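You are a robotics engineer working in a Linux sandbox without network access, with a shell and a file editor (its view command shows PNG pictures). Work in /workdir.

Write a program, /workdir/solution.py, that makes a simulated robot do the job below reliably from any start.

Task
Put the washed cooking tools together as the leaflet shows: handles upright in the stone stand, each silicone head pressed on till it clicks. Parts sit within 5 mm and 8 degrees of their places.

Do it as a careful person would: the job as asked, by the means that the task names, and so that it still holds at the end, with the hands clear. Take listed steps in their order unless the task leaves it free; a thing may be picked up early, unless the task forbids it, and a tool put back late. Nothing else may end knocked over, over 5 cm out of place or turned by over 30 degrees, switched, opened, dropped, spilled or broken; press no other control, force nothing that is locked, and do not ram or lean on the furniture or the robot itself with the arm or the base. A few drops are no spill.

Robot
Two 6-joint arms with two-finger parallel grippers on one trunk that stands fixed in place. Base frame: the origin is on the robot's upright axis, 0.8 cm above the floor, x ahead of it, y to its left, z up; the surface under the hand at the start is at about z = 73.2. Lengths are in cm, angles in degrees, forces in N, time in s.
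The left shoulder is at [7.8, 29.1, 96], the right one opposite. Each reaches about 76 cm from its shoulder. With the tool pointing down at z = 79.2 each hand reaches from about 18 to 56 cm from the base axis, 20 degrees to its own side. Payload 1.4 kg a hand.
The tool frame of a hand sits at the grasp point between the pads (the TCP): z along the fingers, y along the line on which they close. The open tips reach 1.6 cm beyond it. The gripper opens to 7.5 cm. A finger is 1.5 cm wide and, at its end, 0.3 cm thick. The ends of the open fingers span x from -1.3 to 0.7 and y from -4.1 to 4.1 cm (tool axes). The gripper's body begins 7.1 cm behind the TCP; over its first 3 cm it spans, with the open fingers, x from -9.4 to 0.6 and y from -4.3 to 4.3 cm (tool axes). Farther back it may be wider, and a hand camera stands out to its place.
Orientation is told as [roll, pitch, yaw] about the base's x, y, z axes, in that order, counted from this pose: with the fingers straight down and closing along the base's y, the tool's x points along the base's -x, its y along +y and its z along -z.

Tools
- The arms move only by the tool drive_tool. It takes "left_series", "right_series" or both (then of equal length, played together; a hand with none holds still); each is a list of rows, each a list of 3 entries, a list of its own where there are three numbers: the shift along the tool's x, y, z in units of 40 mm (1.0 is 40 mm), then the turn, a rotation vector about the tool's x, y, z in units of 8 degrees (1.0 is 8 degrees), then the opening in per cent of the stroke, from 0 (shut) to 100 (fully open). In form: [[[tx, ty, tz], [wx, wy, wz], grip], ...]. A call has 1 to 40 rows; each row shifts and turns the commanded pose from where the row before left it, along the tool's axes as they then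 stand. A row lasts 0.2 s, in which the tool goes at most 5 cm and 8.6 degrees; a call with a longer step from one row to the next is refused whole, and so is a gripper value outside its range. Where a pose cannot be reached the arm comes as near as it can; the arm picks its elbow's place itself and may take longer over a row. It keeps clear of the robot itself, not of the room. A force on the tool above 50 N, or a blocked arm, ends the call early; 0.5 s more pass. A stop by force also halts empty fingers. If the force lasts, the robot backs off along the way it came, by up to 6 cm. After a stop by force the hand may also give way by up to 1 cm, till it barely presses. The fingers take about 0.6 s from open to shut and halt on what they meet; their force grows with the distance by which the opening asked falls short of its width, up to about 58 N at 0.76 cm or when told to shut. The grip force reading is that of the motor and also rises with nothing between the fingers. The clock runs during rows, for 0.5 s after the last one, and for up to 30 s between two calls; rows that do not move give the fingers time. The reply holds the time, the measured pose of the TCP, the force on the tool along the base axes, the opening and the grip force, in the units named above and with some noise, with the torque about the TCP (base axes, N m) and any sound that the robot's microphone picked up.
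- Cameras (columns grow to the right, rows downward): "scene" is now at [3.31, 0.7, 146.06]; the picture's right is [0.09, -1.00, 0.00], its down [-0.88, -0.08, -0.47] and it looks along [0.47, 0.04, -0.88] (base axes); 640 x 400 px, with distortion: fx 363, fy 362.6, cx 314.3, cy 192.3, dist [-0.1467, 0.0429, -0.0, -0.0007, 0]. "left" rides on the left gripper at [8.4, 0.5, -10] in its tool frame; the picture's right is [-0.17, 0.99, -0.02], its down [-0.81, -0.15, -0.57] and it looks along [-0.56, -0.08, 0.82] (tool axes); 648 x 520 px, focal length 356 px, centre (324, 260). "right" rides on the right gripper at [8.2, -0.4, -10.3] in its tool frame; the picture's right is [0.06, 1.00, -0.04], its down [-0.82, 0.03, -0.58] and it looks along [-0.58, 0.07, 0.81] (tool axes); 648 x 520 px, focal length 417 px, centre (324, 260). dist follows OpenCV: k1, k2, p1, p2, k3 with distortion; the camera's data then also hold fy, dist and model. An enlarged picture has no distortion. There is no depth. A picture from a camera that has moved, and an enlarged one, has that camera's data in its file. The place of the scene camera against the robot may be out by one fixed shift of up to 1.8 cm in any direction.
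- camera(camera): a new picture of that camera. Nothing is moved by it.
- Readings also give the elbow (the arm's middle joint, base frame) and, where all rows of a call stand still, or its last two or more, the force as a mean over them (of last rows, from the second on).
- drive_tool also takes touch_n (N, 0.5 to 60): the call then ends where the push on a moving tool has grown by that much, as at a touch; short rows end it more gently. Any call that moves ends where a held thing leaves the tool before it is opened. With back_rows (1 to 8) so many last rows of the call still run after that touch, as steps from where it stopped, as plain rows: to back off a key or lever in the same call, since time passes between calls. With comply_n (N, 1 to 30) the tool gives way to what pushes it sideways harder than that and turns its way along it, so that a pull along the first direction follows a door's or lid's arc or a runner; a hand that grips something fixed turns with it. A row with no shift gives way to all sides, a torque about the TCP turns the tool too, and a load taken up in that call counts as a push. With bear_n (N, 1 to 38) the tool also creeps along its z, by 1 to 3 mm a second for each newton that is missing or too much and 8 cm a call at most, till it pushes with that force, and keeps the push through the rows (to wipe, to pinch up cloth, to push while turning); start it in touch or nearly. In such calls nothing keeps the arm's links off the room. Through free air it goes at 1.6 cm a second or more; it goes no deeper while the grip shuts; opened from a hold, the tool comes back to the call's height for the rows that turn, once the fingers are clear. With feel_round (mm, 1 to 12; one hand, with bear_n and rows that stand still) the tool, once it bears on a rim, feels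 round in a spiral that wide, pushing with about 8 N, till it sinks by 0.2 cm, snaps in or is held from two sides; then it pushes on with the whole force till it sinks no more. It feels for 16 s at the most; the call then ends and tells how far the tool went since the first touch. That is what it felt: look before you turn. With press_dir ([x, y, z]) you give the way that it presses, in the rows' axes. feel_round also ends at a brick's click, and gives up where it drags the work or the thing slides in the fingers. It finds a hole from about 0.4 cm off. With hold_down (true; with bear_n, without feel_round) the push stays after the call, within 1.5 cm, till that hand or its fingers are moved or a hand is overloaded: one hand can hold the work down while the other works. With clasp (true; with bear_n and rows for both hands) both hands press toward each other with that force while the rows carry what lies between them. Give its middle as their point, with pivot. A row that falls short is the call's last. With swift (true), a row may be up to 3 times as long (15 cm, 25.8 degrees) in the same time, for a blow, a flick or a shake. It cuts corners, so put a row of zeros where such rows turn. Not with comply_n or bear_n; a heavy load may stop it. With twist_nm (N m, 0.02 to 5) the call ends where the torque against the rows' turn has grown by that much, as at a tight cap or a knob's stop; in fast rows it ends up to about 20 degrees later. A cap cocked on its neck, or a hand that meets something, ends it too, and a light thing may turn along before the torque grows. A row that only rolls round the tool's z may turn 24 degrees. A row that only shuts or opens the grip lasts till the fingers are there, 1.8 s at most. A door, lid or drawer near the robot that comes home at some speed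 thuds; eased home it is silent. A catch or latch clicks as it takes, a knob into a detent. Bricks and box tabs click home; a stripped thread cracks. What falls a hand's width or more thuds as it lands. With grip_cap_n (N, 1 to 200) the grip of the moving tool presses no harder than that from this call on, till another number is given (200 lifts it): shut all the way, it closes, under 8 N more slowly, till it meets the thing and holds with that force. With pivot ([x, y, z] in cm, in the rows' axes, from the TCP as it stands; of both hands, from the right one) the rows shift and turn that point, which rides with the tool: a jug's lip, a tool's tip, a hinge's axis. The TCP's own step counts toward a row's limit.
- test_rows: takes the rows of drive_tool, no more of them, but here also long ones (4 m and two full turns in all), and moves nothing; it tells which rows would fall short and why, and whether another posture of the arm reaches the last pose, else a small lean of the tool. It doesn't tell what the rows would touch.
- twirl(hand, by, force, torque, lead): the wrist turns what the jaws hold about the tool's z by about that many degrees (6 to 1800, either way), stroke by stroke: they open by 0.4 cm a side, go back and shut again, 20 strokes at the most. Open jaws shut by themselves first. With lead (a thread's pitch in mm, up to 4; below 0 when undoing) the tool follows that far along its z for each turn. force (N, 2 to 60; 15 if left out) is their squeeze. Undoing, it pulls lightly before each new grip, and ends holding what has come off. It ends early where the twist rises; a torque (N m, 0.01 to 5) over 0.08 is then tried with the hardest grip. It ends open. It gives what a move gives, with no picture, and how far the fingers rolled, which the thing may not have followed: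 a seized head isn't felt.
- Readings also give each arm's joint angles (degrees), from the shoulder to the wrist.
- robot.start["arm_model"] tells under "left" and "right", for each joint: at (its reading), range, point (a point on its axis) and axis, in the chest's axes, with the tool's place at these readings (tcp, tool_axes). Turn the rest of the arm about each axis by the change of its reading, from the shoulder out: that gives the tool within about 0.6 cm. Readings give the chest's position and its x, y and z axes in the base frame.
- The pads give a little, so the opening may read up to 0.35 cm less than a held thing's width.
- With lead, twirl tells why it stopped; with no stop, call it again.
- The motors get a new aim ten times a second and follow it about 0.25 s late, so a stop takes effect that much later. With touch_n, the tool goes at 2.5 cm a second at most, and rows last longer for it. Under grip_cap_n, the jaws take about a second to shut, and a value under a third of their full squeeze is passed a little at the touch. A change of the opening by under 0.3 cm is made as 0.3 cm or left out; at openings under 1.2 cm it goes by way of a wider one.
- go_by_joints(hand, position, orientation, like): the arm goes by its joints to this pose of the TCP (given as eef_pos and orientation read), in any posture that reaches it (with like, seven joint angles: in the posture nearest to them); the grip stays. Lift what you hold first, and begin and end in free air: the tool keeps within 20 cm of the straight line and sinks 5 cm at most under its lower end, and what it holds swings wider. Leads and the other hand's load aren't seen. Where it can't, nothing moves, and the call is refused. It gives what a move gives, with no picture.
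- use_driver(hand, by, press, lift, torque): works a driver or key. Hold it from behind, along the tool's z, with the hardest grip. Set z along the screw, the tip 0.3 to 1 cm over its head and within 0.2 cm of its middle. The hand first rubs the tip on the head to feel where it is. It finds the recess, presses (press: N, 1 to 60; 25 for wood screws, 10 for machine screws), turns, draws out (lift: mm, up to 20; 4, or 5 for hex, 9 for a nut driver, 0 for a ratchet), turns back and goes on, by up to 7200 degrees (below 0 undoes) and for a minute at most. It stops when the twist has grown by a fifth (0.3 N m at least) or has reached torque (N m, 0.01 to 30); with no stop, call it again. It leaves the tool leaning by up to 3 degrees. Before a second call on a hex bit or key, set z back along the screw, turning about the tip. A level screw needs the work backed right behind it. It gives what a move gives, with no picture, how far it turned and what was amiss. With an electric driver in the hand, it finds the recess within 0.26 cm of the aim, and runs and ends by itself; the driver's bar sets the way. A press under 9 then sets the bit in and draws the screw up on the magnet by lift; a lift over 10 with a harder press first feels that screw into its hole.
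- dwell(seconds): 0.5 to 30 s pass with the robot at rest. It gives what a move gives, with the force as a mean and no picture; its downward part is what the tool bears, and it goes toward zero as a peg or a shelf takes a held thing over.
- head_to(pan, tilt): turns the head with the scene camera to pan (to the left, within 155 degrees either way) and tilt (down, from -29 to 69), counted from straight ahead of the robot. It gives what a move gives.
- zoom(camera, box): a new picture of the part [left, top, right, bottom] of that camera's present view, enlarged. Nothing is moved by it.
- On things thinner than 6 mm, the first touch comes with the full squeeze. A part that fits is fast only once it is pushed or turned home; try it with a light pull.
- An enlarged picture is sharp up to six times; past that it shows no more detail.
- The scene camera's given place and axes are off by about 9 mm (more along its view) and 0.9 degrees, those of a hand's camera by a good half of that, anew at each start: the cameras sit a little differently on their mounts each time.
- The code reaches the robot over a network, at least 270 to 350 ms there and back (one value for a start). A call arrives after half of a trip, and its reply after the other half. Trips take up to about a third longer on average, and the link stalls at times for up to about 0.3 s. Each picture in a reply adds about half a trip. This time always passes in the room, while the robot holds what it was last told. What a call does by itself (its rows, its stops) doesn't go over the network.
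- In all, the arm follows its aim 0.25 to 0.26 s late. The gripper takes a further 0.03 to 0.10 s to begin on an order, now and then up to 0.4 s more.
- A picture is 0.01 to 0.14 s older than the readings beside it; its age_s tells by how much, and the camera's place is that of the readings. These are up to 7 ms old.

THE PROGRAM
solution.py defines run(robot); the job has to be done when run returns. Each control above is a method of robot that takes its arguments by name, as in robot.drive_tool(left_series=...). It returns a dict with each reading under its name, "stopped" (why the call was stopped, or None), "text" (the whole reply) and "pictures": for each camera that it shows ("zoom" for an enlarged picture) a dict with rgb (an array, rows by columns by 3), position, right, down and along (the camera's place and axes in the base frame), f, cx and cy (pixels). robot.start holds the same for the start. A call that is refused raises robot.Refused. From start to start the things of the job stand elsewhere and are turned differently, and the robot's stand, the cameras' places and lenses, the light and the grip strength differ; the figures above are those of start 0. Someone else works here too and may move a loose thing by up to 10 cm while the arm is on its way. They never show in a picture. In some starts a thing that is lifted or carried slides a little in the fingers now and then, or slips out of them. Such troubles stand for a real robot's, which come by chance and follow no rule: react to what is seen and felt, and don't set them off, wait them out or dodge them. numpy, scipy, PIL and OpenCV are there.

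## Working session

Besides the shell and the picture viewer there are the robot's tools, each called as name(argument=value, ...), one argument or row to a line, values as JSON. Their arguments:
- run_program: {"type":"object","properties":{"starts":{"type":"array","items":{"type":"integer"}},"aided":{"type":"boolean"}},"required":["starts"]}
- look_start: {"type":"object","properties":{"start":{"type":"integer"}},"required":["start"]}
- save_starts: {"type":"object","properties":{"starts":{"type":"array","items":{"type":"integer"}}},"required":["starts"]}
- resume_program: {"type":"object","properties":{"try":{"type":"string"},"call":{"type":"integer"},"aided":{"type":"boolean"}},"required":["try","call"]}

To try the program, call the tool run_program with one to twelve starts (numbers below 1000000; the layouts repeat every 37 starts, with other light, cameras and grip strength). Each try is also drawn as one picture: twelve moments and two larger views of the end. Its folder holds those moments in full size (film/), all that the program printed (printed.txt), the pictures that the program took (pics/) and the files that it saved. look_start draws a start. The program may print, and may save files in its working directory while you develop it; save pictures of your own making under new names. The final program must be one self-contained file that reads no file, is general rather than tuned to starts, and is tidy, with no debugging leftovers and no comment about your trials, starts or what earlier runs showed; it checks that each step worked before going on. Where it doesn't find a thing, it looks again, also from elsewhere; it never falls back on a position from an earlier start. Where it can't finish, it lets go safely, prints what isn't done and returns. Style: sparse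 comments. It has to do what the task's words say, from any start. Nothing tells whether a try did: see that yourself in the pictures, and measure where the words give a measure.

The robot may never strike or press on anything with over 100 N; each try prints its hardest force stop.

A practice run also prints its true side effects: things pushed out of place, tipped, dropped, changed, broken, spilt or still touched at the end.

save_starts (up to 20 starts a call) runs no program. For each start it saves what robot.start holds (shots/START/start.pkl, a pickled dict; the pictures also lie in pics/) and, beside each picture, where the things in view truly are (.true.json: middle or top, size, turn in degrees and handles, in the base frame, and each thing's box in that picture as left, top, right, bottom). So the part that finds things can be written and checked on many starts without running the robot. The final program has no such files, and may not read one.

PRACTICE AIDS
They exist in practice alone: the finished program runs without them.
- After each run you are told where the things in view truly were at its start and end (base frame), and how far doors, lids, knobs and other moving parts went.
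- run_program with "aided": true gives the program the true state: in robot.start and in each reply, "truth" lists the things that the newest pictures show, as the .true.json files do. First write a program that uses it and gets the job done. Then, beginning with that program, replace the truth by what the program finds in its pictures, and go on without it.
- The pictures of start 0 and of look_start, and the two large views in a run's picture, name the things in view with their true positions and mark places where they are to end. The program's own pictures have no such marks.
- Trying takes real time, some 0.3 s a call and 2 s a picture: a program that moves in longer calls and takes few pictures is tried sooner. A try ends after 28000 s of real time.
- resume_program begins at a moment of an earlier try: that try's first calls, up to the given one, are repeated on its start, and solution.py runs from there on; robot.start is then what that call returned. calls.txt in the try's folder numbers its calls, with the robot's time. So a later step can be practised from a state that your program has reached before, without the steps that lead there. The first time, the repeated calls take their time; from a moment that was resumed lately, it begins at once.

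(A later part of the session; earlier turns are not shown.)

```bash
cd /workdir && ls && wc -l src/*.py && cat src/job.py
```

```text
dev
old
pics
runs
shots
solution.py
src
start0
view
  151 src/find.py
  333 src/job.py
  157 src/kin.py
  129 src/rig.py
  184 src/route.py
  202 src/scout.py
  162 src/shapes.py
  164 src/space.py
  118 src/view.py
  280 src/world.py
 1880 total
from scout import *

# ---- The job ----

HOVER = 2.5
SEATED = 0.35
EMPTY = 0.04
HARDEST_PUSH = 38.0
PATIENCE = 10


class Job:
    def __init__(self, robot):
        self.world = World(robot.start)
        self.rig = Rig(robot, self.world)
        self.scout = Scout(self.rig)
        self.steps = self.row = self.grasp = None
        self.hole, self.clicked, self.tried = {}, set(), {name: [] for name in PARTS}

    def base(self, name):
        return next((handle for handle in HANDLES if name in HEADS and self.hole[handle] == self.hole[name]), "stand")

    def socket(self, name):
        """The seated part's pose on its base."""
        top = SHAPES["stand"].holes[self.hole[name]] if name in HANDLES else UP * SHAPES[HANDLES[0]].length / 2
        return shift(top * self.world.scale - foot(self.world, name) - UP * overlap(self.world, name))

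    def seat(self, name):
        return self.world.place(self.base(name)) @ self.socket(name)

    def offset(self, name):
        """Where the part's lower end is, from its seated place."""
        end = foot(self.world, name)
        return apply(inv(self.seat(name)) @ self.world.place(name), end) - end

    def fitted(self, name):
        if name in HEADS and name not in self.clicked:
            return False
        return self.world.holder.get(name) == self.base(name) and self.offset(name)[2] < SEATED

    def route(self, name, world=None):
        """Cost, hand and grasp for taking a part up."""
        for ease, shunned in ((0, self.tried[name][:-1]), (1, self.tried[name][:-1]), (1, ())):
            route = Router(world or self.world, name, self.seat(name), ease).first_grasp(shunned)
            if route:
                return route[0] + 3 * ease, *route[1:]
        return 50.0, None, None

    def actual_grasp(self, name):
        return Grasp(self.world, name, inv(self.world.value[name]), self.grasp.cost)

    def take(self, hand, name, grasp, check):
        """Closes in on a part, checking it on the way, and grips it."""
        world, rig = self.world, self.rig

        def behind(cm):
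            return world.place(name) @ grasp.entry @ shift(-UP * cm)

        rig.travel(hand, world.reach(hand, behind(BACK_OFF)))
        rig.grip[hand] = grasp.opening
        for here, there in ((BACK_OFF, 2.5), (2.5, 0)):
            check()
            if apart(world.place(hand), behind(here))[0] > 0.45:
                rig.glide(hand, behind(here))
            rig.settle(hand, behind(there), within=0.12 + 0.1 * there)
        self.tried[name].append(grasp.pose)
        rig.fingers(hand, grasp.width + 0.4)
        with contextlib.suppress(Trouble):
            rig.fingers(hand, 0)
        if not max(0.62 * grasp.width - 0.4, EMPTY) < world.opening[hand] < grasp.width + 0.6:
            self.release(hand, grasp)
            raise Trouble(f"the grip on {name} did not take")
        world.put(name, inv(grasp.pose), [0.1, 0.05, 0.1], 2 + apart(grasp.pose, grasp.entry)[1] / 8, hand, grasp.pose)
        self.grasp, world.gripped[hand] = grasp, grasp.width

    def release(self, hand, grasp):
        self.rig.fingers(hand, grasp.opening)
        self.rig.glide(hand, self.world.place(hand) @ shift(-UP * grasp.back_off))

    def pick(self, name):
        world, rig, scout = self.world, self.rig, self.scout
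        middle = scout.middle(name)
        rig.park()
        scout.review(rig.looks(["scene"], middle, 20), middle, 18)
        _, hand, grasp = self.route(name)
        if not grasp:
            raise Trouble(f"no way to take {name} to its seat")
        rig.fingers(hand, grasp.opening)
        self.take(hand, name, grasp, lambda: scout.review([rig.look(hand)] + rig.looks(["scene"], middle, 14), middle, 3))
        rig.glide(hand, shift(UP * 6) @ world.place(hand))
        scout.check_hold(name)

    def pass_on(self, name):
        """Hands the part over if its route asks for that; tells whether it did."""
        world, rig = self.world, self.rig
        giver, given = world.holder[name], self.actual_grasp(name)
        for ease, swaps in itertools.product((0, 1), (1, 2)):
            cost, swap = Router(world, name, self.seat(name), ease).onward(giver, given, swaps)
            if np.isfinite(cost):
                break
        else:
            self.put_down(name)
            raise Trouble(f"{name} could not be brought to its seat as it was held")
        if swap:
            taker, (spot, taken) = OTHER[giver], swap
            rig.park(taker)
            rig.travel(giver, world.reach(giver, spot @ given.pose))
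            rig.fingers(taker, taken.opening)
            self.take(taker, name, taken, lambda: self.scout.check_hold(name))
            self.release(giver, given)
            self.scout.check_hold(name)
        return bool(swap)

    def put_down(self, name):
        world, rig = self.world, self.rig
        hand, grasp = world.holder[name], self.actual_grasp(name)
        rig.park(OTHER[hand])
        T = Router(world, name, self.seat(name)).resting(hand, grasp)
        rig.travel(hand, world.reach(hand, shift(UP * 6) @ T))
        rig.settle(hand, T)
        world.hand_to(name, None)
        self.scout.moved.append(name)
        self.release(hand, grasp)

    def observe(self, name, amount):
        """Measures a held part against its base."""
        entry = apply(self.seat(name), foot(self.world, name) + UP * overlap(self.world, name))
        views = self.scout.check_hold(name, amount, entry + UP)
        if not self.scout.confirm(views, "stand", amount, 0.55):
            self.scout.miss("stand")
        if name in HEADS:
            self.scout.confirm(views, self.base(name), amount)
        self.note(name)
        return self.offset(name)

    def enter(self, name):
        """Lines the held part up over its seat and leads it a little way in."""
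        world, rig, scout = self.world, self.rig, self.scout
        hand, depth, end = world.holder[name], overlap(world, name), foot(world, name)
        rig.park(OTHER[hand])
        scout.review(rig.looks(["scene"], scout.middle("stand") + 5 * AHEAD, 24), self.seat(name)[:3, 3], 25)
        router, grasp = Router(world, name, self.seat(name), 1), self.actual_grasp(name)
        facing = inv(self.seat(name)) @ min(router.seats, key=lambda seat: router.seating(hand, grasp, seat))
        play = 0.16 if name in HANDLES else 0.07

        def above(height):
            return self.seat(name) @ shift(UP * (depth + height)) @ facing @ inv(world.value[name])

        rig.travel(hand, world.reach(hand, above(HOVER)))
        entry = apply(self.seat(name), end + UP * depth)
        sweep = world.reach(hand, np.array([above(HOVER), above(-depth), above(-depth) @ shift(-UP * BACK_OFF)]))
        shun = world.spheres(hand, sweep, world.gripper(hand)).reshape(-1, 4)
        targets = entry + np.outer([-1.5, 0, 1, 2.5] if name in HEADS else [0.1, 1, 3], UP)
        scout.watch(OTHER[hand], targets, (entry - rig.lens(hand)[:3, 3]) * [1, 1, 0], shun)
        for _ in range(3):
            self.observe(name, 1)
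            if not np.isfinite(Router(world, name, self.seat(name), 1.5).seating(hand, self.actual_grasp(name), self.seat(name) @ facing)):
                raise Trouble(f"{name} has slid in the fingers")
            for _ in range(4):
                rig.settle(hand, above(0.5), apply(world.value[name], end), 0.15)
                before = self.offset(name)
                doubt = world.doubt(name, self.base(name), entry)
                if norm(doubt) > 0.6 * play:
                    scout.watch(OTHER[hand], targets, doubt, shun)
                news = self.observe(name, 0.15) - before
                if norm(news) < 2 * play and norm(world.doubt(name, self.base(name), entry)) < 0.6 * play:
                    break
            wanted, point = rig.readings(hand, above(0.2)), apply(world.value[name], end)
            for _ in range(6):
                if norm(rig.astray(hand, wanted, point)[0] * [1, 1, 0.4]) > play:
                    rig.steer(hand, wanted, point)
            for _ in range(5):
                rig.steer(hand, wanted, point, down=0.22)
            if self.observe(name, 1)[2] < depth - 0.4 and norm(self.offset(name)[:2]) < 0.6:
                return
            rig.glide(hand, shift(UP * 1.5) @ world.place(hand))
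        raise Trouble(f"{name} did not go in")

    def press(self, name):
        """Takes an entered part straight down, a head until it clicks, and lets go of it."""
        world, rig = self.world, self.rig
        hand, point, left = world.holder[name], apply(world.value[name], foot(world, name)), self.offset(name)[2]
        start, snaps, push = world.joints[hand], rig.snaps, 0.0
        count, newtons, lowest = (45, 1.3, left + 1.3) if name in HEADS else (6, 0.5, left - 0.15)
        try:
            if name in HANDLES:
                rig.glide(hand, shift(UP * (0.1 - left)) @ world.place(hand), 0.2)
            for _ in range(count):
                gone, push = rig.astray(hand, start, point)[0], rig.reply[hand + "_contact_force"][2]
                if rig.snaps > snaps or push > HARDEST_PUSH or gone[2] > lowest or norm(gone[:2]) > 1:
                    break
                rig.steer(hand, start, point, down=0.05, newtons=newtons)
        finally:
            sunk = min(rig.astray(hand, start, point)[0][2], left + 0.3)
            if rig.snaps > snaps:
                self.clicked.add(name)
            with contextlib.suppress(Trouble):
                rig.follow(hand, [ik(hand, shift(-UP * sunk) @ fk(hand, start))], 0.3)
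            self.let_go(name, 0 if name in self.clicked else left - sunk)
        if push > HARDEST_PUSH - 10 and self.offset(name)[2] < 0.15:
            self.clicked.add(name)

    def let_go(self, name, height):
        """Leaves a part on its base, about so far short of home, and measures it there."""
        world, rig, scout = self.world, self.rig, self.scout
        hand, base, grasp = world.holder[name], self.base(name), self.actual_grasp(name)
        world.put(name, self.socket(name) @ shift(UP * np.clip(height, 0, overlap(world, name))),
                  [0.03, 0.03, 0.2 if name in self.clicked else 0.6], 0.5, base, shift(foot(world, name)))
        self.release(hand, grasp)
        views = [rig.look(hand)] + rig.looks(["scene", OTHER[hand]], scout.middle(name) - 3 * UP, 14)
        for thing in dict.fromkeys(("stand", base, name)):
            if not scout.confirm(views, thing, 1, 0.55):
                scout.miss(thing)
        self.note(name)

    def grip_again(self, name):
        """Takes hold of a part that sits short of home."""
        world, rig, scout = self.world, self.rig, self.scout
        router = Router(world, name, self.seat(name), 0.5)
        options = [(router.seating(hand, grasp, router.seats[0]) + 2 * grasp.among(self.tried[name]), hand, grasp)
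                   for hand in SIDE for grasp in router.grasps]
        cost, hand, grasp = min(options, key=lambda option: option[0])
        if not np.isfinite(cost):
            raise Trouble(f"{name} is out of reach")
        rig.park()
        rig.fingers(hand, grasp.opening)
        self.take(hand, name, grasp, lambda: scout.confirm([rig.look(hand)], name) or scout.miss(name))
        scout.watch(OTHER[hand], scout.middle(name) + np.outer([-5, -3, 0], UP), UP)
        self.observe(name, 1)

    def note(self, name):
        pass

    def withdraw(self):
        """Gets the hands out of whatever they were at."""
        world, rig = self.world, self.rig
        for hand in sorted(SIDE, key=lambda hand: bool(world.held(hand))):
            name = world.held(hand)
            if name:
                rig.fingers(hand, 0)
                if world.opening[hand] < EMPTY and (abs(self.offset(name)) < [1, 1, overlap(world, name) + 1]).all():
                    self.let_go(name, 1.8 * (name in HEADS))
                elif world.opening[hand] < EMPTY:
                    world.forget(name)
            way = way_out(world, hand)
            if way is not None:
                rig.glide(hand, way)

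    def fit(self, name):
        world = self.world
        for other in filter(None, map(world.held, SIDE)):
            if other != name:
                self.put_down(other)
                raise Trouble(f"{name} has to come before {other}")
        if name not in world.holder:
            raise Trouble(f"{name} is not in sight")
        if world.holder[name] == self.base(name):
            self.grip_again(name)
        else:
            if not world.holder[name]:
                self.pick(name)
            if all(self.pass_on(name) for _ in range(4)):
                raise Trouble(f"no good hold on {name} yet")
            self.enter(name)
        self.press(name)
        if not self.fitted(name):
            raise Trouble(f"{name} is not home yet")

    def row_cost(self, row):
        """What it costs to fit the heads in this order along the stand."""
        trial, total = copy.deepcopy(self.world), 0.0
        self.hole.update(zip(row, range(4)))
        for name in self.steps:
            if name in trial.holder:
                total += self.route(name, trial)[0]
                trial.put(name, self.seat(name), 0.1, 0.1)
        return total

    def next_part(self):
        """The handles first, from the far end of the stand; then the heads in the leaflet's order."""
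        holder, along = self.world.holder, self.world.place("stand")[:3, 0]
        standing = [name for name in HANDLES if holder.get(name) == "stand"]
        loose = [name for name in HANDLES if name not in standing]
        if loose and all(map(self.fitted, standing)):
            hole = max(set(range(4)) - {self.hole[name] for name in standing}, key=lambda n: n * along[0])
            self.hole.update(dict.fromkeys(loose, hole))
            return min(loose, key=lambda name: np.inf if name not in holder else 0 if holder[name] else self.route(name)[0])
        if not loose and self.row[0] not in self.hole:
            if self.row_cost(self.row[::-1]) < self.row_cost(self.row) + 2 * along[1]:
                self.hole.update(zip(self.row[::-1], range(4)))
        return next((name for name in (*standing, *self.steps) if not self.fitted(name)), None)

    def work(self):
        """Fits part after part; after a setback it gets clear, looks at everything again and goes on from there."""
        setbacks, most = 0, 0
        while setbacks < PATIENCE:
            try:
                self.withdraw()
                if self.steps:
                    self.scout.catch_up()
                else:
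                    self.steps, self.row = self.scout.survey()
                while name := self.next_part():
                    self.fit(name)
                    if sum(map(self.fitted, PARTS)) > most:
                        setbacks, most = 0, most + 1
                self.rig.park()
                self.scout.catch_up()
                if all(map(self.fitted, PARTS)):
                    return
            except Trouble as trouble:
                print("Setback:", trouble)
            setbacks += 1

    def finish(self):
        """Lays down what is still held, clears the hands and tells how far the job got."""
        for _ in range(3):
            with contextlib.suppress(Trouble):
                self.withdraw()
                for name in filter(None, map(self.world.held, SIDE)):
                    self.put_down(name)
                self.rig.park()
                break
        undone = [name for name in PARTS if not self.fitted(name)]
        print("Not fitted: " + ", ".join(undone) if undone else "All four tools are put together.")


def run(robot):
    job = Job(robot)
    try:
        job.work()
    finally:
        job.finish()
```

```bash
cd /workdir && cat src/route.py src/rig.py
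```

```text
from find import *

# ---- Choosing grasps and hand-overs ----

BACK_OFF = 6.5
SWAP_COST = 2.0
# Where a part may be held: closing axis, height from its lower end, cost.
HEAD_HOLDS = [(AHEAD, 0.85, 0.0), (LEFT, 1.2, 0.1), (LEFT, 5.7, 0.5), (LEFT, 6.7, 0.5), (LEFT, 7.7, 0.8)]
HOLDS = {"handle": [(axis, height, 0.0) for axis in (AHEAD, LEFT) for height in (3, 6, 9, 12, 14.6)],
         "pink": HEAD_HOLDS + [(AHEAD, 6.0, 1.6)],
         "green": HEAD_HOLDS + [(AHEAD, 5.7, 3.0)],
         "yellow": HEAD_HOLDS + [(AHEAD, 4.7, 0.3), (AHEAD, 6.0, 0.5), (AHEAD, 7.3, 1.1)],
         "blue": HEAD_HOLDS + [(AHEAD, 3.9, 0.2), (AHEAD, 6.4, 0.6), (AHEAD, 7.4, 0.8)]}
# Degrees by which the hand may come askew to a lying part, about its length and about the vertical.
SKEWS = sorted(itertools.product((0, 8, -8), (0, 15, -15, 28, -28, 40, -40)), key=lambda skew: norm(np.array(skew)))


def padded(spheres):
    """The gripper with room to spare, more of it away from the fingertips."""
    return spheres + np.outer(np.clip(0.17 - 0.08 * spheres[:, 2], 0, 1), [0, 0, 0, 1])


class Grasp:
    """A tool pose in a part's frame, with the width that it grips and the opening that it needs on entry."""

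    def __init__(self, world, name, T, cost=0.0, entry=None):
        self.pose, self.cost, self.entry = T, cost, T if entry is None else entry
        x, y, z = np.moveaxis(apply(inv([self.pose, self.entry]), SHAPES[name].skin * world.scale), -1, 0)
        back, spare = np.interp(-z, -FINGER[:, 0], FINGER[:, 2], right=-9.4), np.array([[0], [0.6]])
        inside = (z < 1.3 + spare) & (x < 0.7 + spare) & (x > back - spare)
        self.width, passing = 2 * (abs(y) * inside).max(1)
        at_pads = 2 * (abs(y) * (np.hypot(x, z - 0.6) < 1.1))[0].max()
        self.opening, self.back_off = min(STROKE, passing + 1.5), min(BACK_OFF, 3.4 - (z * inside).min())
        self.sound = self.width < at_pads + 0.15 and passing < STROKE - 0.8 and not ((z < -5.5) & (x < 2)).any()
        self.open, self.shut = world.gripper("left", self.opening), world.gripper("left", self.width)
        self.swept = carry(T @ shift(np.outer([0, 2.5, 5], -UP)), self.open).reshape(-1, 4)

    def among(self, poses):
        return any(norm(np.divide(apart(self.pose, T), [1.5, 20])) < 1 for T in poses)

    def suits(self, other):
        return all(sphere_gap(a.swept[:n], carry(b.pose, b.shut)) > 0.8
                   for n in (len(self.open), None) for a, b in ((self, other), (other, self)))


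def holds(world, name, shallow=0.0):
    """Tool poses in the part's frame, the points that they grip, and their costs."""
    axes, heights, costs, leans, flips = map(np.array, zip(*(
        (*hold, lean, [flip]) for hold in HOLDS[SHAPES[name].colour] for lean in range(-180, 180, 15) for flip in (1, -1))))
    ways, spots = turn(axes, leans) @ -UP, np.outer(heights, UP) * world.scale + foot(world, name)
    R = np.stack([np.cross(flips * axes, ways), flips * axes, ways], -1)
    return pose(R, spots - R @ [-0.3 + 0.55 * shallow, 0, 0.3 + shallow]), spots, costs


def foot(world, name):
    return -UP * SHAPES[name].length / 2 * world.scale


def overlap(world, name):
    return (HOLE_DEPTH if name in HANDLES else TENON) * world.scale


class Router:
    """Finds the cheapest way for a part from where it is to its seat, with up to two hand-overs."""

    def __init__(self, world, name, seat, ease=0.0):
        self.world, self.name, self.ease = world, name, ease
        self.seats = seat @ pose(turn(UP, [0, 180]))
        self.boxes = surroundings(world, ignore=[name])
        self.body = SHAPES[name].spheres * world.scale
        self.grasps = [g for g in (Grasp(world, name, T, cost) for T, _, cost in zip(*holds(world, name))) if g.sound]
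        places = RANDOM.uniform((29, -16, world.table + 12), (50, 16, world.table + 38), (5000, 3))
        self.spots = pose(Rotation.random(len(places), RANDOM).as_matrix(), places)
        self.spot_costs = 0.025 * (places[:, 2] - world.table - 12) + 0.06 * (38 - places[:, 0]).clip(0)
        self.ending, self.room, self.onward = map(functools.cache, (self.ending, self.room, self.onward))

    def tightness(self, hand, *legs):
        """Cost of coming near the joints' limits and near things, over legs of tool poses, each with its opening."""
        joints = [self.world.reach(hand, poses) for poses, _ in legs]
        room = min(leeway(q).min() for q in joints) + 3 * self.ease

        def gap(first):
            return min(Space(self.world, hand, self.boxes, padded(self.world.gripper(hand, opening))[first:],
                             alone=True).gap(q).min() for q, (_, opening) in zip(joints, legs))

        if room < 5 or gap(0) < -0.25 * self.ease:
            return np.inf
        return 5 / room + 1.5 / (gap(2 * len(FINGER_SPHERES)) + 0.8)

    def ending(self, hand, grasp):
        return min(self.seating(hand, grasp, seat) for seat in self.seats)

    def seating(self, hand, grasp, seat):
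        """Cost of setting the part into its seat with this hand and grasp."""
        T = seat @ grasp.pose
        q = self.world.reach(hand, T)
        if leeway(q) < 0 or self.name in HEADS and leeway(q + (32 - 10 * self.ease) * lead(hand, q, (0, 0, 0))) < 0:
            return np.inf
        down = shift(np.outer(np.linspace(0, overlap(self.world, self.name) + 2.5, 4), UP)) @ T
        away = T @ shift(np.outer(np.linspace(0, grasp.back_off, 4), -UP))
        lever = norm((T[:3, 2] * 20 + T[:3, 0] * 4.4)[:2])
        return (1.5 * grasp.cost + lever / 20 + ramp(T[2, 0], -0.2, 0.6)
                + self.tightness(hand, (down, grasp.width), (away, grasp.opening)))

    def room(self, hand, grasp):
        return leeway(self.world.reach(hand, self.spots @ grasp.pose))

    def meeting(self, hand, given, taken):
        """Cost and pose of the part for passing it from this hand to the other."""
        room = np.minimum(self.room(hand, given), self.room(OTHER[hand], taken)) + 3 * self.ease
        costs = self.spot_costs + 10 / room.clip(0.1)
        order = [i for i in np.argsort(costs)[:48] if room[i] > 9]
        for batch in (order[first:first + 8] for first in range(0, len(order), 8)):
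            fine, arms = box_gaps(carry(self.spots[batch], self.body), self.boxes).min(1) > 4, []
            for side, grasp in ((hand, given), (OTHER[hand], taken)):
                q = self.world.reach(side, self.spots[batch] @ grasp.pose @ shift([[[0, 0, 0]], [-UP * BACK_OFF]]))
                arms.append(self.world.spheres(side, q, self.world.gripper(side)[2 * len(FINGER_SPHERES):]))
                fine &= (leeway(q) > 5).all(0) & (Space(self.world, side, self.boxes, self.world.gripper(side),
                                                       alone=True).gap(q) > 3 - self.ease).all(0)
            for a, b in (arms, arms[::-1]):
                fine &= (sphere_gap(a, b[0]) > 2.5).all(0)
            if fine.any():
                return costs[batch[fine.argmax()]], self.spots[batch[fine.argmax()]]
        return np.inf, None

    def onward(self, hand, grasp, swaps):
        """Cost from this grasp on, and the next hand-over (pose of the part, other grasp) if there is one."""
        best = self.ending(hand, grasp), None
        if swaps:
            hopes = [self.ending(OTHER[hand], g) if swaps == 1 else g.cost + SWAP_COST + 3 for g in self.grasps]
            for hope, taken in sorted(zip(hopes, self.grasps), key=lambda entry: entry[0]):
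                if SWAP_COST + 0.8 + hope >= best[0]:
                    break
                if grasp.suits(taken):
                    cost, spot = self.meeting(hand, grasp, taken)
                    if swaps > 1 and spot is not None:
                        hope = taken.cost + self.onward(OTHER[hand], taken, 1)[0]
                    if SWAP_COST + cost + hope < best[0]:
                        best = SWAP_COST + cost + hope, (spot, taken)
        return best

    def picks(self, skew):
        """Ways to take the part up: cost, hand, grasp."""
        lying, found = self.world.place(self.name), {}
        askew = pose(turn(lying[2, :3], skew[1]) @ turn(UP, skew[0]))
        for shallow in (0, 0.2, 0.4, 0.55, 0.7, 0.85):
            aligned, spots, costs = holds(self.world, self.name, shallow)
            entries = shift(spots) @ askew @ shift(-spots) @ aligned
            poses = lying @ entries
            for hand in SIDE:
                for n in np.flatnonzero((leeway(self.world.reach(hand, poses)) > 2) & (poses[:, 2, 2] < 0)):
                    grasp = (hand, n) not in found and Grasp(self.world, self.name, aligned[n], costs[n], entries[n])
                    if grasp and grasp.sound:
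                        cost = self.tightness(hand, (poses[n] @ shift(np.outer([0, 1, 3, BACK_OFF], -UP)), grasp.opening),
                                              (shift(np.outer([0, 3, 6], UP)) @ poses[n], grasp.width))
                        if np.isfinite(cost):
                            found[hand, n] = cost + 0.8 * grasp.cost + 2.5 * shallow ** 3, hand, grasp
        return sorted(found.values(), key=lambda pick: pick[0])

    def resting(self, hand, grasp):
        """A tool pose at which the part is as low as can be over a free piece of the table."""
        spots = pose(self.spots[:, :3, :3], self.spots[:, :3, 3] * [1, 3, 0] + [8, 0, self.world.table + 0.4])
        spots[:, 2, 3] -= (spots[:, 2, :3] @ SHAPES[self.name].vertices.T).min(1) * self.world.scale
        spots = spots[leeway(self.world.reach(hand, spots @ grasp.pose)) > 10]
        things = self.world.boxes(self.world.lying())
        for spot in spots[np.argsort(spots[:, 2, 3])]:
            T = spot @ grasp.pose
            way = np.array([T, shift(UP * 6) @ T, T @ shift(-UP * BACK_OFF)])
            if box_gaps(carry(spot, self.body), things).min() > 5 and self.tightness(hand, (way, grasp.opening)) < 9:
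                return T
        raise Trouble(f"no room to lay {self.name} down")

    def first_grasp(self, shunned=()):
        """Cost, hand and grasp with which the cheapest route begins."""
        for skew in SKEWS if self.world.place(self.name)[2, 2] < 0.7 else SKEWS[:1]:
            picks = [pick for pick in self.picks(skew) if not pick[2].among(shunned)]
            for swaps in (1, 2):
                routes = []
                for cost, hand, grasp in picks:
                    rest = self.onward(hand, grasp, swaps if len(routes) < 12 // swaps ** 2 else 0)[0]
                    routes += [(cost + rest + norm(np.array(skew)) / 20, hand, grasp)] * bool(np.isfinite(rest))
                if routes:
                    return min(routes, key=lambda route: route[0])
        return None
from space import *

# ---- Moving the arms and taking pictures ----

PARKED = {hand: ik(hand, pose(turn(UP, 20 * side) @ turn(LEFT, -20) @ DOWN, (31, 42 * side, 100)))
          for hand, side in SIDE.items()}
FLEX = np.array([0, 0, 0, 0.1, 0.1, 0.1])


class Rig:
    def __init__(self, robot, world):
        self.robot, self.world, self.reply = robot, world, robot.start
        self.aim, self.grip, self.snaps = dict(world.joints), dict(world.opening), 0
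        self.plain = {camera: View(picture, camera, world) for camera, picture in robot.start["pictures"].items()}

    def call(self, control, **arguments):
        try:
            return getattr(self.robot, control)(**arguments)
        except self.robot.Refused as refusal:
            raise Trouble(f"{control} was refused: {refusal}") from refusal

    def drive(self, hand, joints):
        """Plays one row for each set of joint angles."""
        for first in range(0, len(joints), 40):
            chunk = np.array([self.aim[hand], *joints[first:first + 40]])
            poses = fk(hand, chunk)
            rows = [[(step[:3, 3] / 4).tolist(), (np.degrees(rotvec(step)) / 8).tolist(),
                     float(np.clip(self.grip[hand] / STROKE * 100, 0, 100))] for step in inv(poses[:-1]) @ poses[1:]]
            self.reply = self.call("drive_tool", **{hand + "_series": rows})
            self.world.read(self.reply)
            self.aim[hand] = self.world.joints[hand] if self.reply["stopped"] else chunk[-1]
            self.snaps += any(sound in str(self.reply.get("heard")) for sound in ("snap", "click"))
            if self.reply["stopped"]:
                raise Trouble(self.reply["stopped"].split(";")[0])
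            if "leant on" in self.reply["text"]:
                raise Trouble(f"the {hand} arm has touched something")

    def follow(self, hand, joints, pace=1.0):
        """Goes along a chain of joint angles, easing in and out."""
        fine = np.vstack([np.linspace(a, b, 12) for a, b in zip([self.aim[hand], *joints], joints)])
        poses = fk(hand, fine)
        cm, degrees = apart(poses[:-1], poses[1:])
        run = np.r_[0, np.cumsum(np.max([cm / 3.6, degrees / 7.6, abs(np.diff(fine, axis=0)).max(1) / 9], 0) / pace)]
        for count in itertools.count(1):
            steps = np.minimum(np.arange(count) + 1, count - np.arange(count)).clip(0, 3) / 3
            if steps.sum() >= run[-1]:
                break
        at = np.cumsum(steps) / steps.sum() * run[-1]
        self.drive(hand, np.column_stack([np.interp(at, run, column) for column in fine.T]))

    def travel(self, hand, goal, floor=5.0):
        if abs(goal - self.world.joints[hand]).max() > 2:
            self.follow(hand, Space(self.world, hand, surroundings(self.world, floor=floor)).path(goal)[1:])
            cm, degrees = apart(fk(hand, goal), fk(hand, self.world.joints[hand]))
            if cm > 0.7 or degrees > 2:
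                self.aim[hand] = self.world.joints[hand]

    def park(self, *hands, floor=7.0):
        for hand in hands or sorted(SIDE, key=lambda hand: bool(self.world.held(hand))):
            self.travel(hand, PARKED[hand], floor)
            if not self.world.held(hand):
                self.grip[hand] = STROKE

    def readings(self, hand, poses):
        """Joint readings for true poses near the present one."""
        world = self.world
        return world.reach(hand, poses) + world.joints[hand] - world.reach(hand, world.place(hand))

    def glide(self, hand, goal, pace=0.35):
        """Goes in a straight line to a true pose."""
        here = self.world.place(hand)
        cm, degrees = apart(here, goal)
        joints = self.readings(hand, between(here, goal, np.linspace(0, 1, int(2 * cm + degrees / 2) + 2)))
        if leeway(joints).min() < min(leeway(joints[0]), 0) - 0.5:
            raise Trouble(f"the {hand} arm does not reach")
        self.follow(hand, joints[1:], pace)

    def astray(self, hand, wanted, point):
        """Shift of a point of the tool, and turn, from the present joints to the wanted ones."""
        now = self.world.joints[hand]
        here, goal = fk(hand, now - FLEX * (self.aim[hand] - now)), fk(hand, wanted)
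        return apply(goal, point) - apply(here, point), rotvec(goal @ inv(here))

    def steer(self, hand, wanted, point, down=None, newtons=0.0):
        """One small step toward the wanted joints; or only toward their plumb line, going down or pushing harder."""
        now, (offset, twist) = self.world.joints[hand], self.astray(hand, wanted, point)
        step = 0.75 * np.r_[offset, unit(twist) * max(norm(twist) - np.radians(0.4), 0)]
        if down is not None:
            step[2] = -down
        J = jacobian(hand, now, apply(fk(hand, now), point))
        self.follow(hand, [self.aim[hand] + np.linalg.solve(J, step).clip(-4, 4) + lead(hand, now, point) * newtons], 0.5)

    def settle(self, hand, goal, point=(0, 0, 0), within=0.12):
        self.glide(hand, goal, 0.3)
        wanted = self.readings(hand, goal)
        for _ in range(5):
            if norm(self.astray(hand, wanted, point)[0]) > within:
                self.steer(hand, wanted, point)

    def fingers(self, hand, opening):
        self.grip[hand] = opening
        self.drive(hand, [self.aim[hand]] * 2)

    def turn_head(self, pan, tilt):
        self.world.read(self.call("head_to", pan=pan, tilt=tilt))
        self.look("scene")

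    def look(self, camera, point=None, radius=None):
        """A new picture: the whole view, or enlarged to that radius about a point."""
        if point is None:
            self.plain[camera] = View(self.call("camera", camera=camera)["pictures"][camera], camera, self.world)
            return self.plain[camera]
        plain = self.plain[camera]
        seen = apply(inv(self.lens(camera)), point)
        middle = plain.project(seen)
        if seen[2] < 3 or not plain.shows(middle):
            return None
        half = plain.size * np.clip(radius * plain.f / seen[2] / plain.size[1], 1 / 12, 0.499)
        middle = np.clip(middle, half, plain.size - half)
        reply = self.call("zoom", camera=camera, box=np.round([*(middle - half), *(middle + half)]).tolist())
        return View(reply["pictures"]["zoom"], camera, self.world)

    def looks(self, cameras, point, radius):
        return [view for view in (self.look(camera, point, radius) for camera in cameras) if view]

    def lens(self, camera):
        if camera in SIDE:
            return self.world.place(camera) @ self.world.value[camera, "eye"]
        return self.world.eye(self.plain[camera])[0]
```

```bash
cd /workdir && cat src/scout.py src/find.py
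```

```text
from route import *

# ---- Keeping track of things ----

TILES = [(46, 2), (43, 40), (43, -34)]
XS, YS = range(26, 75, 12), range(-54, 67, 12)


class Scout:
    def __init__(self, rig):
        self.rig, self.world, self.moved = rig, rig.world, []

    def middle(self, name):
        return self.world.place(name)[:3, 3]

    def tour(self, hand, targets, count, floor=13.0):
        """Pictures of some points by a hand's camera, from unlike sides and in unlike postures."""
        world, stops = self.world, []

        def cost(q, lines):
            fresh = np.min([norm(unit(lines) - side).clip(0, 0.8) + 0.02 * norm((q - p) * SWING).clip(0, 55)
                            for p, side in stops] + [np.full(len(q), 2.0)], 0)
            way = norm((q - world.joints[hand]) * SWING)
            return 0.04 * norm(lines) + 3 * (unit(lines)[:, 2] + 0.72).clip(0) + 0.013 * way - fresh

        views = []
        for _ in range(count):
            q = viewpoint(world, hand, targets, 24, cost, floor)
            if q is not None:
                self.rig.travel(hand, q, floor)
                stops.append((q, unit(targets.mean(0) - self.rig.lens(hand)[:3, 3])))
                views.append(self.rig.look(hand))
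        return views

    def glance(self, ahead=0):
        return [view for x, y in TILES for view in self.rig.looks(["scene"], (x + ahead, y, TABLE_GUESS + 2), 20)]

    def overviews(self):
        """Sets of pictures of the whole table: from the head, from the hands, from the head turned another way."""
        for pan, tilt, ahead in ((4, 53, 0), (-4, 48, 12)):
            self.rig.park(floor=13)
            self.rig.turn_head(pan, tilt)
            yield self.glance(ahead)
            for hand, side in SIDE.items():
                self.rig.park(floor=13)
                yield [view for y in (8, 36) for view in self.tour(hand, grid([45 + ahead], [side * y], TABLE_GUESS + 8), 1, 20)]

    def close_ups(self, points, count):
        hand = min(SIDE, key=lambda hand: 20 * bool(self.world.held(hand)) - SIDE[hand] * points[:, 1].mean())
        self.rig.park(OTHER[hand], floor=13)
        return self.tour(hand, points, count)

    def find_stand(self, *at_hand):
        world = self.world
        for views in itertools.chain(at_hand, self.overviews()):
            if "stand" in world.holder:
                old = world.place("stand")
                places = grid(old[0, 3] + [-6, 6], old[1, 3] + [-6, 6], old[2, 3])
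                turns, cm = turn(UP, np.arange(-60, 61, 3)) @ old[:3, :3], [0.8, 0.8, 0.05]
                guesses = distinct(scan(world, views, "stand", turns, places, 8), 8)
            else:
                guesses, cm = [T for view in views for T in stand_guesses(world, view)], 1.5
            if best_fit(world, views, "stand", guesses, cm, [0.05, 0.05, 2], 0.55) and measure(world, views, "stand", 0.55):
                return views
        raise Trouble("the stand is not in sight")

    def find_leaflet(self):
        """Gives a picture that shows the leaflet, if there is one."""
        for side in (0, 20, -20):
            view = self.rig.look("scene", self.middle("stand") + [27, side, 9], 32)
            if view and spot_leaflet(self.world, view) and measure(self.world, [view], "leaflet", 0.45):
                return view
        return None

    def find_parts(self, names):
        world = self.world
        for views in self.overviews():
            for name in names:
                world.forget(name)
            for _, alike in itertools.groupby(names, lambda name: SHAPES[name].colour):
                spot_parts(world, views, list(alike), XS, YS)
            rough = [name for name in names if name in world.holder]
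            while rough:
                group = [name for name in rough if norm(self.middle(name) - self.middle(rough[0])) < 25]
                rough, points = [name for name in rough if name not in group], np.array([self.middle(n) for n in group])
                close = views + self.close_ups(points, 3)
                for name in group:
                    pin_down(world, close, name)
                if "board" not in world.holder and any(name in HEADS for name in group):
                    spot_board(world, close, points.mean(0))
            names = [name for name in names if name not in world.holder]
            if not names:
                return

    def survey(self):
        """Finds everything, learns the arms' errors on the stand, and gives what the leaflet says."""
        world, rig = self.world, self.rig
        for hand in SIDE:
            measure(world, [rig.plain[hand]], hand, 0.5)
        balance_white(world, self.find_stand()[0])
        leaflet = self.find_leaflet() or next(filter(None, (self.find_leaflet() for _ in self.overviews())), None)
        if not leaflet:
            raise Trouble("the leaflet is not in sight")
        plan = read_leaflet(world, leaflet)
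        for hand in SIDE:
            for view in self.tour(hand, apply(world.place("stand"), SHAPES["stand"].holes), 5):
                if measure(world, [view], "stand", 0.55):
                    balance_white(world, view)
            rig.park(hand, floor=13)
        self.find_parts(PARTS)
        return plan

    def catch_up(self):
        """Checks all that is not in a hand, and finds again what is not at its place."""
        world, views = self.world, self.glance() + self.rig.looks(["scene"], self.middle("stand") + 8 * UP, 20)
        if "stand" in self.moved or not self.confirm(views, "stand"):
            views = self.find_stand(views)
        missed = [name for name in PARTS if name in world.lying() and (name in self.moved or not self.confirm(views, name))]
        self.moved = []
        for name in missed:
            if not (world.holder.get(name) and self.confirm(self.close_ups(self.middle(name)[None], 2), name, 1, 0.5)):
                world.forget(name)
        lost = [name for name in PARTS if name not in world.holder]
        if lost:
            self.find_parts(lost)

    def miss(self, *names):
        self.moved += names
        raise Trouble("not where it was: " + ", ".join(names))

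    def loosen(self, name, amount=1.0):
        """Allows for what a thing may have done since it was last seen: slide, rock in its seat or slip in the hand."""
        world = self.world
        if world.holder[name] in SIDE:
            covariance = spread([0.25, 0.02, 0.25], [0.5, 3, 0.5], inv(world.value[name]))
        elif world.holder[name]:
            covariance = spread(0.02, 0.7, shift(foot(world, name)))
        else:
            covariance = spread(0.15, 1.5) if name in PARTS else spread([0.2, 0.2, 0], [0, 0, 0.8])
        world.blur(name, covariance * amount ** 2)

    def confirm(self, views, name, amount=0.3, least=0.65):
        """Measures a thing again; false if it should show in the views and does not."""
        for more, needed in ((amount, 0.8), (1.5, 0.75), (4, least)):
            trial = copy.deepcopy(self.world.P)
            self.loosen(name, more)
            fit = Fit(self.world, views, name)
            if fit.quality >= needed:
                fit.accept()
                return True
            self.world.P = trial
            if fit.count < 45:
                return True
        return False

    def review(self, views, point, radius):
        """Checks the things that lie free near a point."""
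        world = self.world
        near = [name for name, holder in world.holder.items()
                if not holder and box_gaps(np.append(point, radius)[None], world.boxes([name]))[0] < 0]
        gone = [name for name in near if not self.confirm(views, name, least=0.62)]
        if "board" in gone:
            spot_board(world, views, self.middle("board"))
        if "leaflet" in gone:
            self.find_leaflet()
        if set(gone) - {"board", "leaflet"}:
            self.miss(*gone)

    def watch(self, hand, targets, across, shun=None):
        """Brings a hand's camera to see some points from the side, square to a direction."""
        def cost(q, lines):
            way = norm((q - self.world.joints[hand]) * SWING)
            steep = (-unit(lines)[:, 2] - 0.55).clip(0)
            return 0.035 * norm(lines) + 1.5 * (unit(lines) @ unit(across)) ** 2 + 2.5 * steep + 0.002 * way

        q = viewpoint(self.world, hand, targets, 20, cost, shun=shun)
        if q is not None:
            self.rig.travel(hand, q)

    def check_hold(self, name, amount=1.0, point=None):
        """Measures a part in the hand with all three cameras, and gives their pictures."""
        world, rig = self.world, self.rig
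        hand, point = world.holder[name], self.middle(name) if point is None else point
        views = [rig.look(hand)] + rig.looks(["scene", OTHER[hand]], point, 12)
        if not self.confirm(views, name, amount, 0.7):
            self.search_hand(name)
            raise Trouble(f"{name} has slid in the fingers")
        return views

    def search_hand(self, name):
        world, rig = self.world, self.rig
        hand, held = world.holder[name], world.value[name]
        T, closing = world.place(hand), abs(held[1, :3])
        rig.park(OTHER[hand])
        for across in (T[:3, 2], T[:3, 0]):
            self.watch(OTHER[hand], np.array([self.middle(name), T[:3, 3] + 2 * T[:3, 2]]), across)
            views = [rig.look(hand)] + rig.looks(["scene", OTHER[hand]], T[:3, 3], 16)
            guesses = [pose(turn(LEFT, angle)) @ held @ shift(UP * slide)
                       for angle in range(-90, 91, 15) for slide in (-1.5, 0, 1.5)]
            if best_fit(world, views, name, guesses, 0.7 - 0.5 * closing, 5 + 3 * closing, 0.6, hand):
                measure(world, views, name, 0.55)
                return
from rig import *

# ---- Finding things ----

FLAT = turn(AHEAD, 90)
# Places on the leaflet's face, in mm from its top left corner.
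STEP_ICONS = [(295, 35), (397, 35), (93, 161), (195, 161)]
FINISHED_ROW = [(230, 186), (250, 189), (270, 192), (290, 198)]


def on_level(world, view, pixels, height):
    lens = world.eye(view)[0]
    rays = view.rays(pixels) @ lens[:3, :3].T
    return lens[:3, 3] + rays * (height - lens[2, 3]) / np.minimum(rays[..., 2:], -0.01)


def measure(world, views, name, least=0.65):
    fit = Fit(world, views, name)
    if fit.quality >= least:
        fit.accept()
    return fit.quality >= least


def best_fit(world, views, name, guesses, cm, degrees, least, holder=None):
    """Tries each guess and puts the thing where it fits best, if that is good enough."""
    trial, tried = copy.deepcopy(world), []
    for guess in guesses:
        trial.put(name, guess, cm, degrees, holder)
        fit = Fit(trial, views, name)
        score = fit.quality * ramp(fit.count, -100, 60) - 0.002 * fit.surprise
        if score >= least:
            tried.append((score, guess @ nudge(fit.gain[trial.index[name]] @ fit.d)))
    if tried:
        world.put(name, max(tried, key=lambda entry: entry[0])[1], cm, degrees, holder)
    return bool(tried)


def stand_guesses(world, view):
    """Poses at which four dark spots lie evenly in a row on grey."""
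    plain = cv2.morphologyEx(view.rgb, cv2.MORPH_CLOSE, np.ones((int(view.f / 22) | 1,) * 2))
    dark = (view.rgb.mean(2) < 0.6 * plain.mean(2)) & (likeness(plain, chroma(plain) / 2, "grey") > 0.5)
    _, _, stats, centres = cv2.connectedComponentsWithStats(np.uint8(dark))
    spots = on_level(world, view, centres[1:][stats[1:, 4] > (view.f / 140) ** 2], TABLE_GUESS + STAND_HEIGHT)
    rows = []
    for a, b in itertools.combinations(spots, 2):
        if 0.82 < norm(a - b) / (3 * PITCH) < 1.18:
            miss = max(norm(spots - a - (b - a) * share).min() for share in (1 / 3, 2 / 3))
            rows.append((miss, pose(turn(UP, np.degrees(np.arctan2(*(b - a)[1::-1])) % 180 - 180), (a + b) / 2)))
    return [T for miss, T in sorted(rows, key=lambda row: row[0])[:8] if miss < 0.8]


def balance_white(world, view):
    top = np.array([[x, y, 0] for x in np.linspace(-13, 13, 14) for y in (-2.4, 2.4)]) * world.scale
    pixels = view.project(apply(inv(world.eye(view)[0]) @ world.place("stand"), top))
    world.cast[view.camera][:] = np.median(chroma(sample(view.rgb, pixels[None])[0]), 0) - [0.02, 0.05]


def scan(world, views, name, turns, places, reach):
    """Slides a thing's outline, turned in each way, about each place; gives poses, the best first."""
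    shape, found = SHAPES[name], []
    size = np.diag([world.size(shape)] * 3 + [1])
    backs = [inv(world.eye(view)[0]) for view in views]
    seen = np.array([apply(back, places) for back in backs])
    room = np.array([(view.size / 2 - abs(view.project(p) - view.size / 2)).min(1) / view.f * p[:, 2].clip(0)
                     for view, p in zip(views, seen)])
    for n, view in enumerate(views):
        mine = np.flatnonzero((room.argmax(0) == n) & (room[n] > 0))
        if not len(mine):
            continue
        maps = EdgeMaps(view, shape.colour, max(1, round(view.f / np.median(seen[n, mine, 2]) * shape.grain)))
        for i, R in itertools.product(mine, turns):
            M = backs[n] @ pose(R, places[i]) @ size
            points, normals = shape.contour(view, M)
            few = thin_out(normals, 48)
            if len(few) > 30:
                scores, shifts = maps.slide(view.project(apply(M, points[few])), normals[few], reach * view.f / M[2, 3])
                square = scores.reshape(-1, round(len(scores) ** 0.5))
                peaks = np.flatnonzero((square >= cv2.dilate(square, np.ones((9, 9)))) & (square > 0.15))
                peaks = peaks[np.argsort(-scores[peaks])[:4]]
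                spots = on_level(world, view, view.project(seen[n, i]) + shifts[peaks], places[i][2])
                found += [(score, pose(R, spot)) for score, spot in zip(scores[peaks], spots)]
    return sorted(found, key=lambda entry: -entry[0])


def grid(xs, ys, height):
    return np.array([[x, y, height] for x in xs for y in ys], float)


def distinct(found, count):
    kept = []
    for _, T in found[:400]:
        if len(kept) < count and all(cm > 1.5 or degrees > 25 for cm, degrees in (apart(T, other) for other in kept)):
            kept.append(T)
    return kept


def spot_leaflet(world, view):
    places = grid((62, 74, 86), range(-30, 31, 15), world.table + SHEET[0, 2])
    found = scan(world, [view], "leaflet", turn(UP, np.arange(-130, -49, 4)), places, 9)
    return best_fit(world, [view], "leaflet", distinct(found, 8), [1.5, 1.5, 0.1], [0.5, 0.1, 4], 0.45)


def read_leaflet(world, view):
    """The heads in the order of the steps 3 to 6, and in their order along the finished stand."""
    corners = view.project(apply(inv(world.eye(view)[0]) @ world.place("leaflet"), SHEET))
    flatten = cv2.getPerspectiveTransform(np.float32(corners), np.float32((SQUARE[:, :2] + 1) * [210, 141]))
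    sheet = cv2.warpPerspective(view.rgb, flatten, (420, 282))
    cast = np.median(chroma(sheet).reshape(-1, 2), 0)
    likes = {name: cv2.blur(likeness(sheet, cast, name) * norm(chroma(sheet) - cast).clip(0, 0.6), (13, 25)) for name in HEADS}
    return [max(itertools.permutations(HEADS), key=lambda order: sum(likes[name][y, x] for name, (x, y) in zip(order, spots)))
            for spots in (STEP_ICONS, FINISHED_ROW)]


def spot_board(world, views, near):
    places = grid(near[0] + [-6, 6], near[1] + [-6, 6], world.table + BOARD_HEIGHT * world.scale)
    found = scan(world, views[:3], "board", turn(UP, np.arange(0, 90, 3)), places, 7)
    if best_fit(world, views, "board", distinct(found, 5), [0.7, 0.7, 0.1], [0.1, 0.1, 3], 0.5):
        measure(world, views, "board", 0.5)


def spot_parts(world, views, names, xs, ys):
    """Rough poses of parts of one kind, from their outlines."""
    shape, yaws = SHAPES[names[0]], turn(UP, np.arange(0, 360, 15))
    if names[0] in HANDLES:
        found = scan(world, views, names[0], turn(UP, np.arange(0, 180, 3)) @ FLAT, grid(xs, ys, world.table + 2), 7)
    else:
        lying = np.concatenate([yaws @ FLAT, yaws @ FLAT @ turn(UP, 90)])
        found = scan(world, views, names[0], lying, grid(xs, ys, world.table + 1.6), 7)
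        found += scan(world, views, names[0], yaws[:12], grid(xs, ys, world.table + 1 + shape.length / 2), 7)
    for name in names:
        taken = world.boxes(other for other in world.holder if other != "board")
        free = [(score, T) for score, T in sorted(found, key=lambda entry: -entry[0])[:600]
                if (box_gaps(carry(T, shape.spheres[::3] * world.scale), taken) < 0).mean() < 0.3]
        guesses = [T @ pose(turn(LEFT, flip)) for T in distinct(free, 6) for flip in (0, 180)[:1 + (T[2, 2] < 0.5)]]
        best_fit(world, views, name, guesses, 0.5, [4, 4, 10], 0.45)


def pin_down(world, views, name):
    """Refines a rough pose from several sides, trying each end and each face up."""
    T = world.place(name)
    if T[2, 2] > 0.7:
        upright = pose(turn(UP, np.degrees(np.arctan2(T[1, 0], T[0, 0]))), T[:3, 3])
        guesses, degrees = upright @ pose(turn(UP, np.arange(0, 180, 30))), [1.5, 1.5, 12]
    else:
        level = pose(turn(UP, np.degrees(np.arctan2(T[0, 2], -T[1, 2]))) @ FLAT, T[:3, 3])
        rolls, degrees = ((0, 90), [4, 3, 2]) if name in HANDLES else (range(0, 180, 30), [7, 6, 12])
        guesses = [level @ pose(turn(LEFT, flip) @ turn(UP, roll)) for flip in (0, 180) for roll in rolls]
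    if best_fit(world, views, name, guesses, 0.8, degrees, 0.4) and measure(world, views, name, 0.65):
        return True
    world.forget(name)
    return False
```

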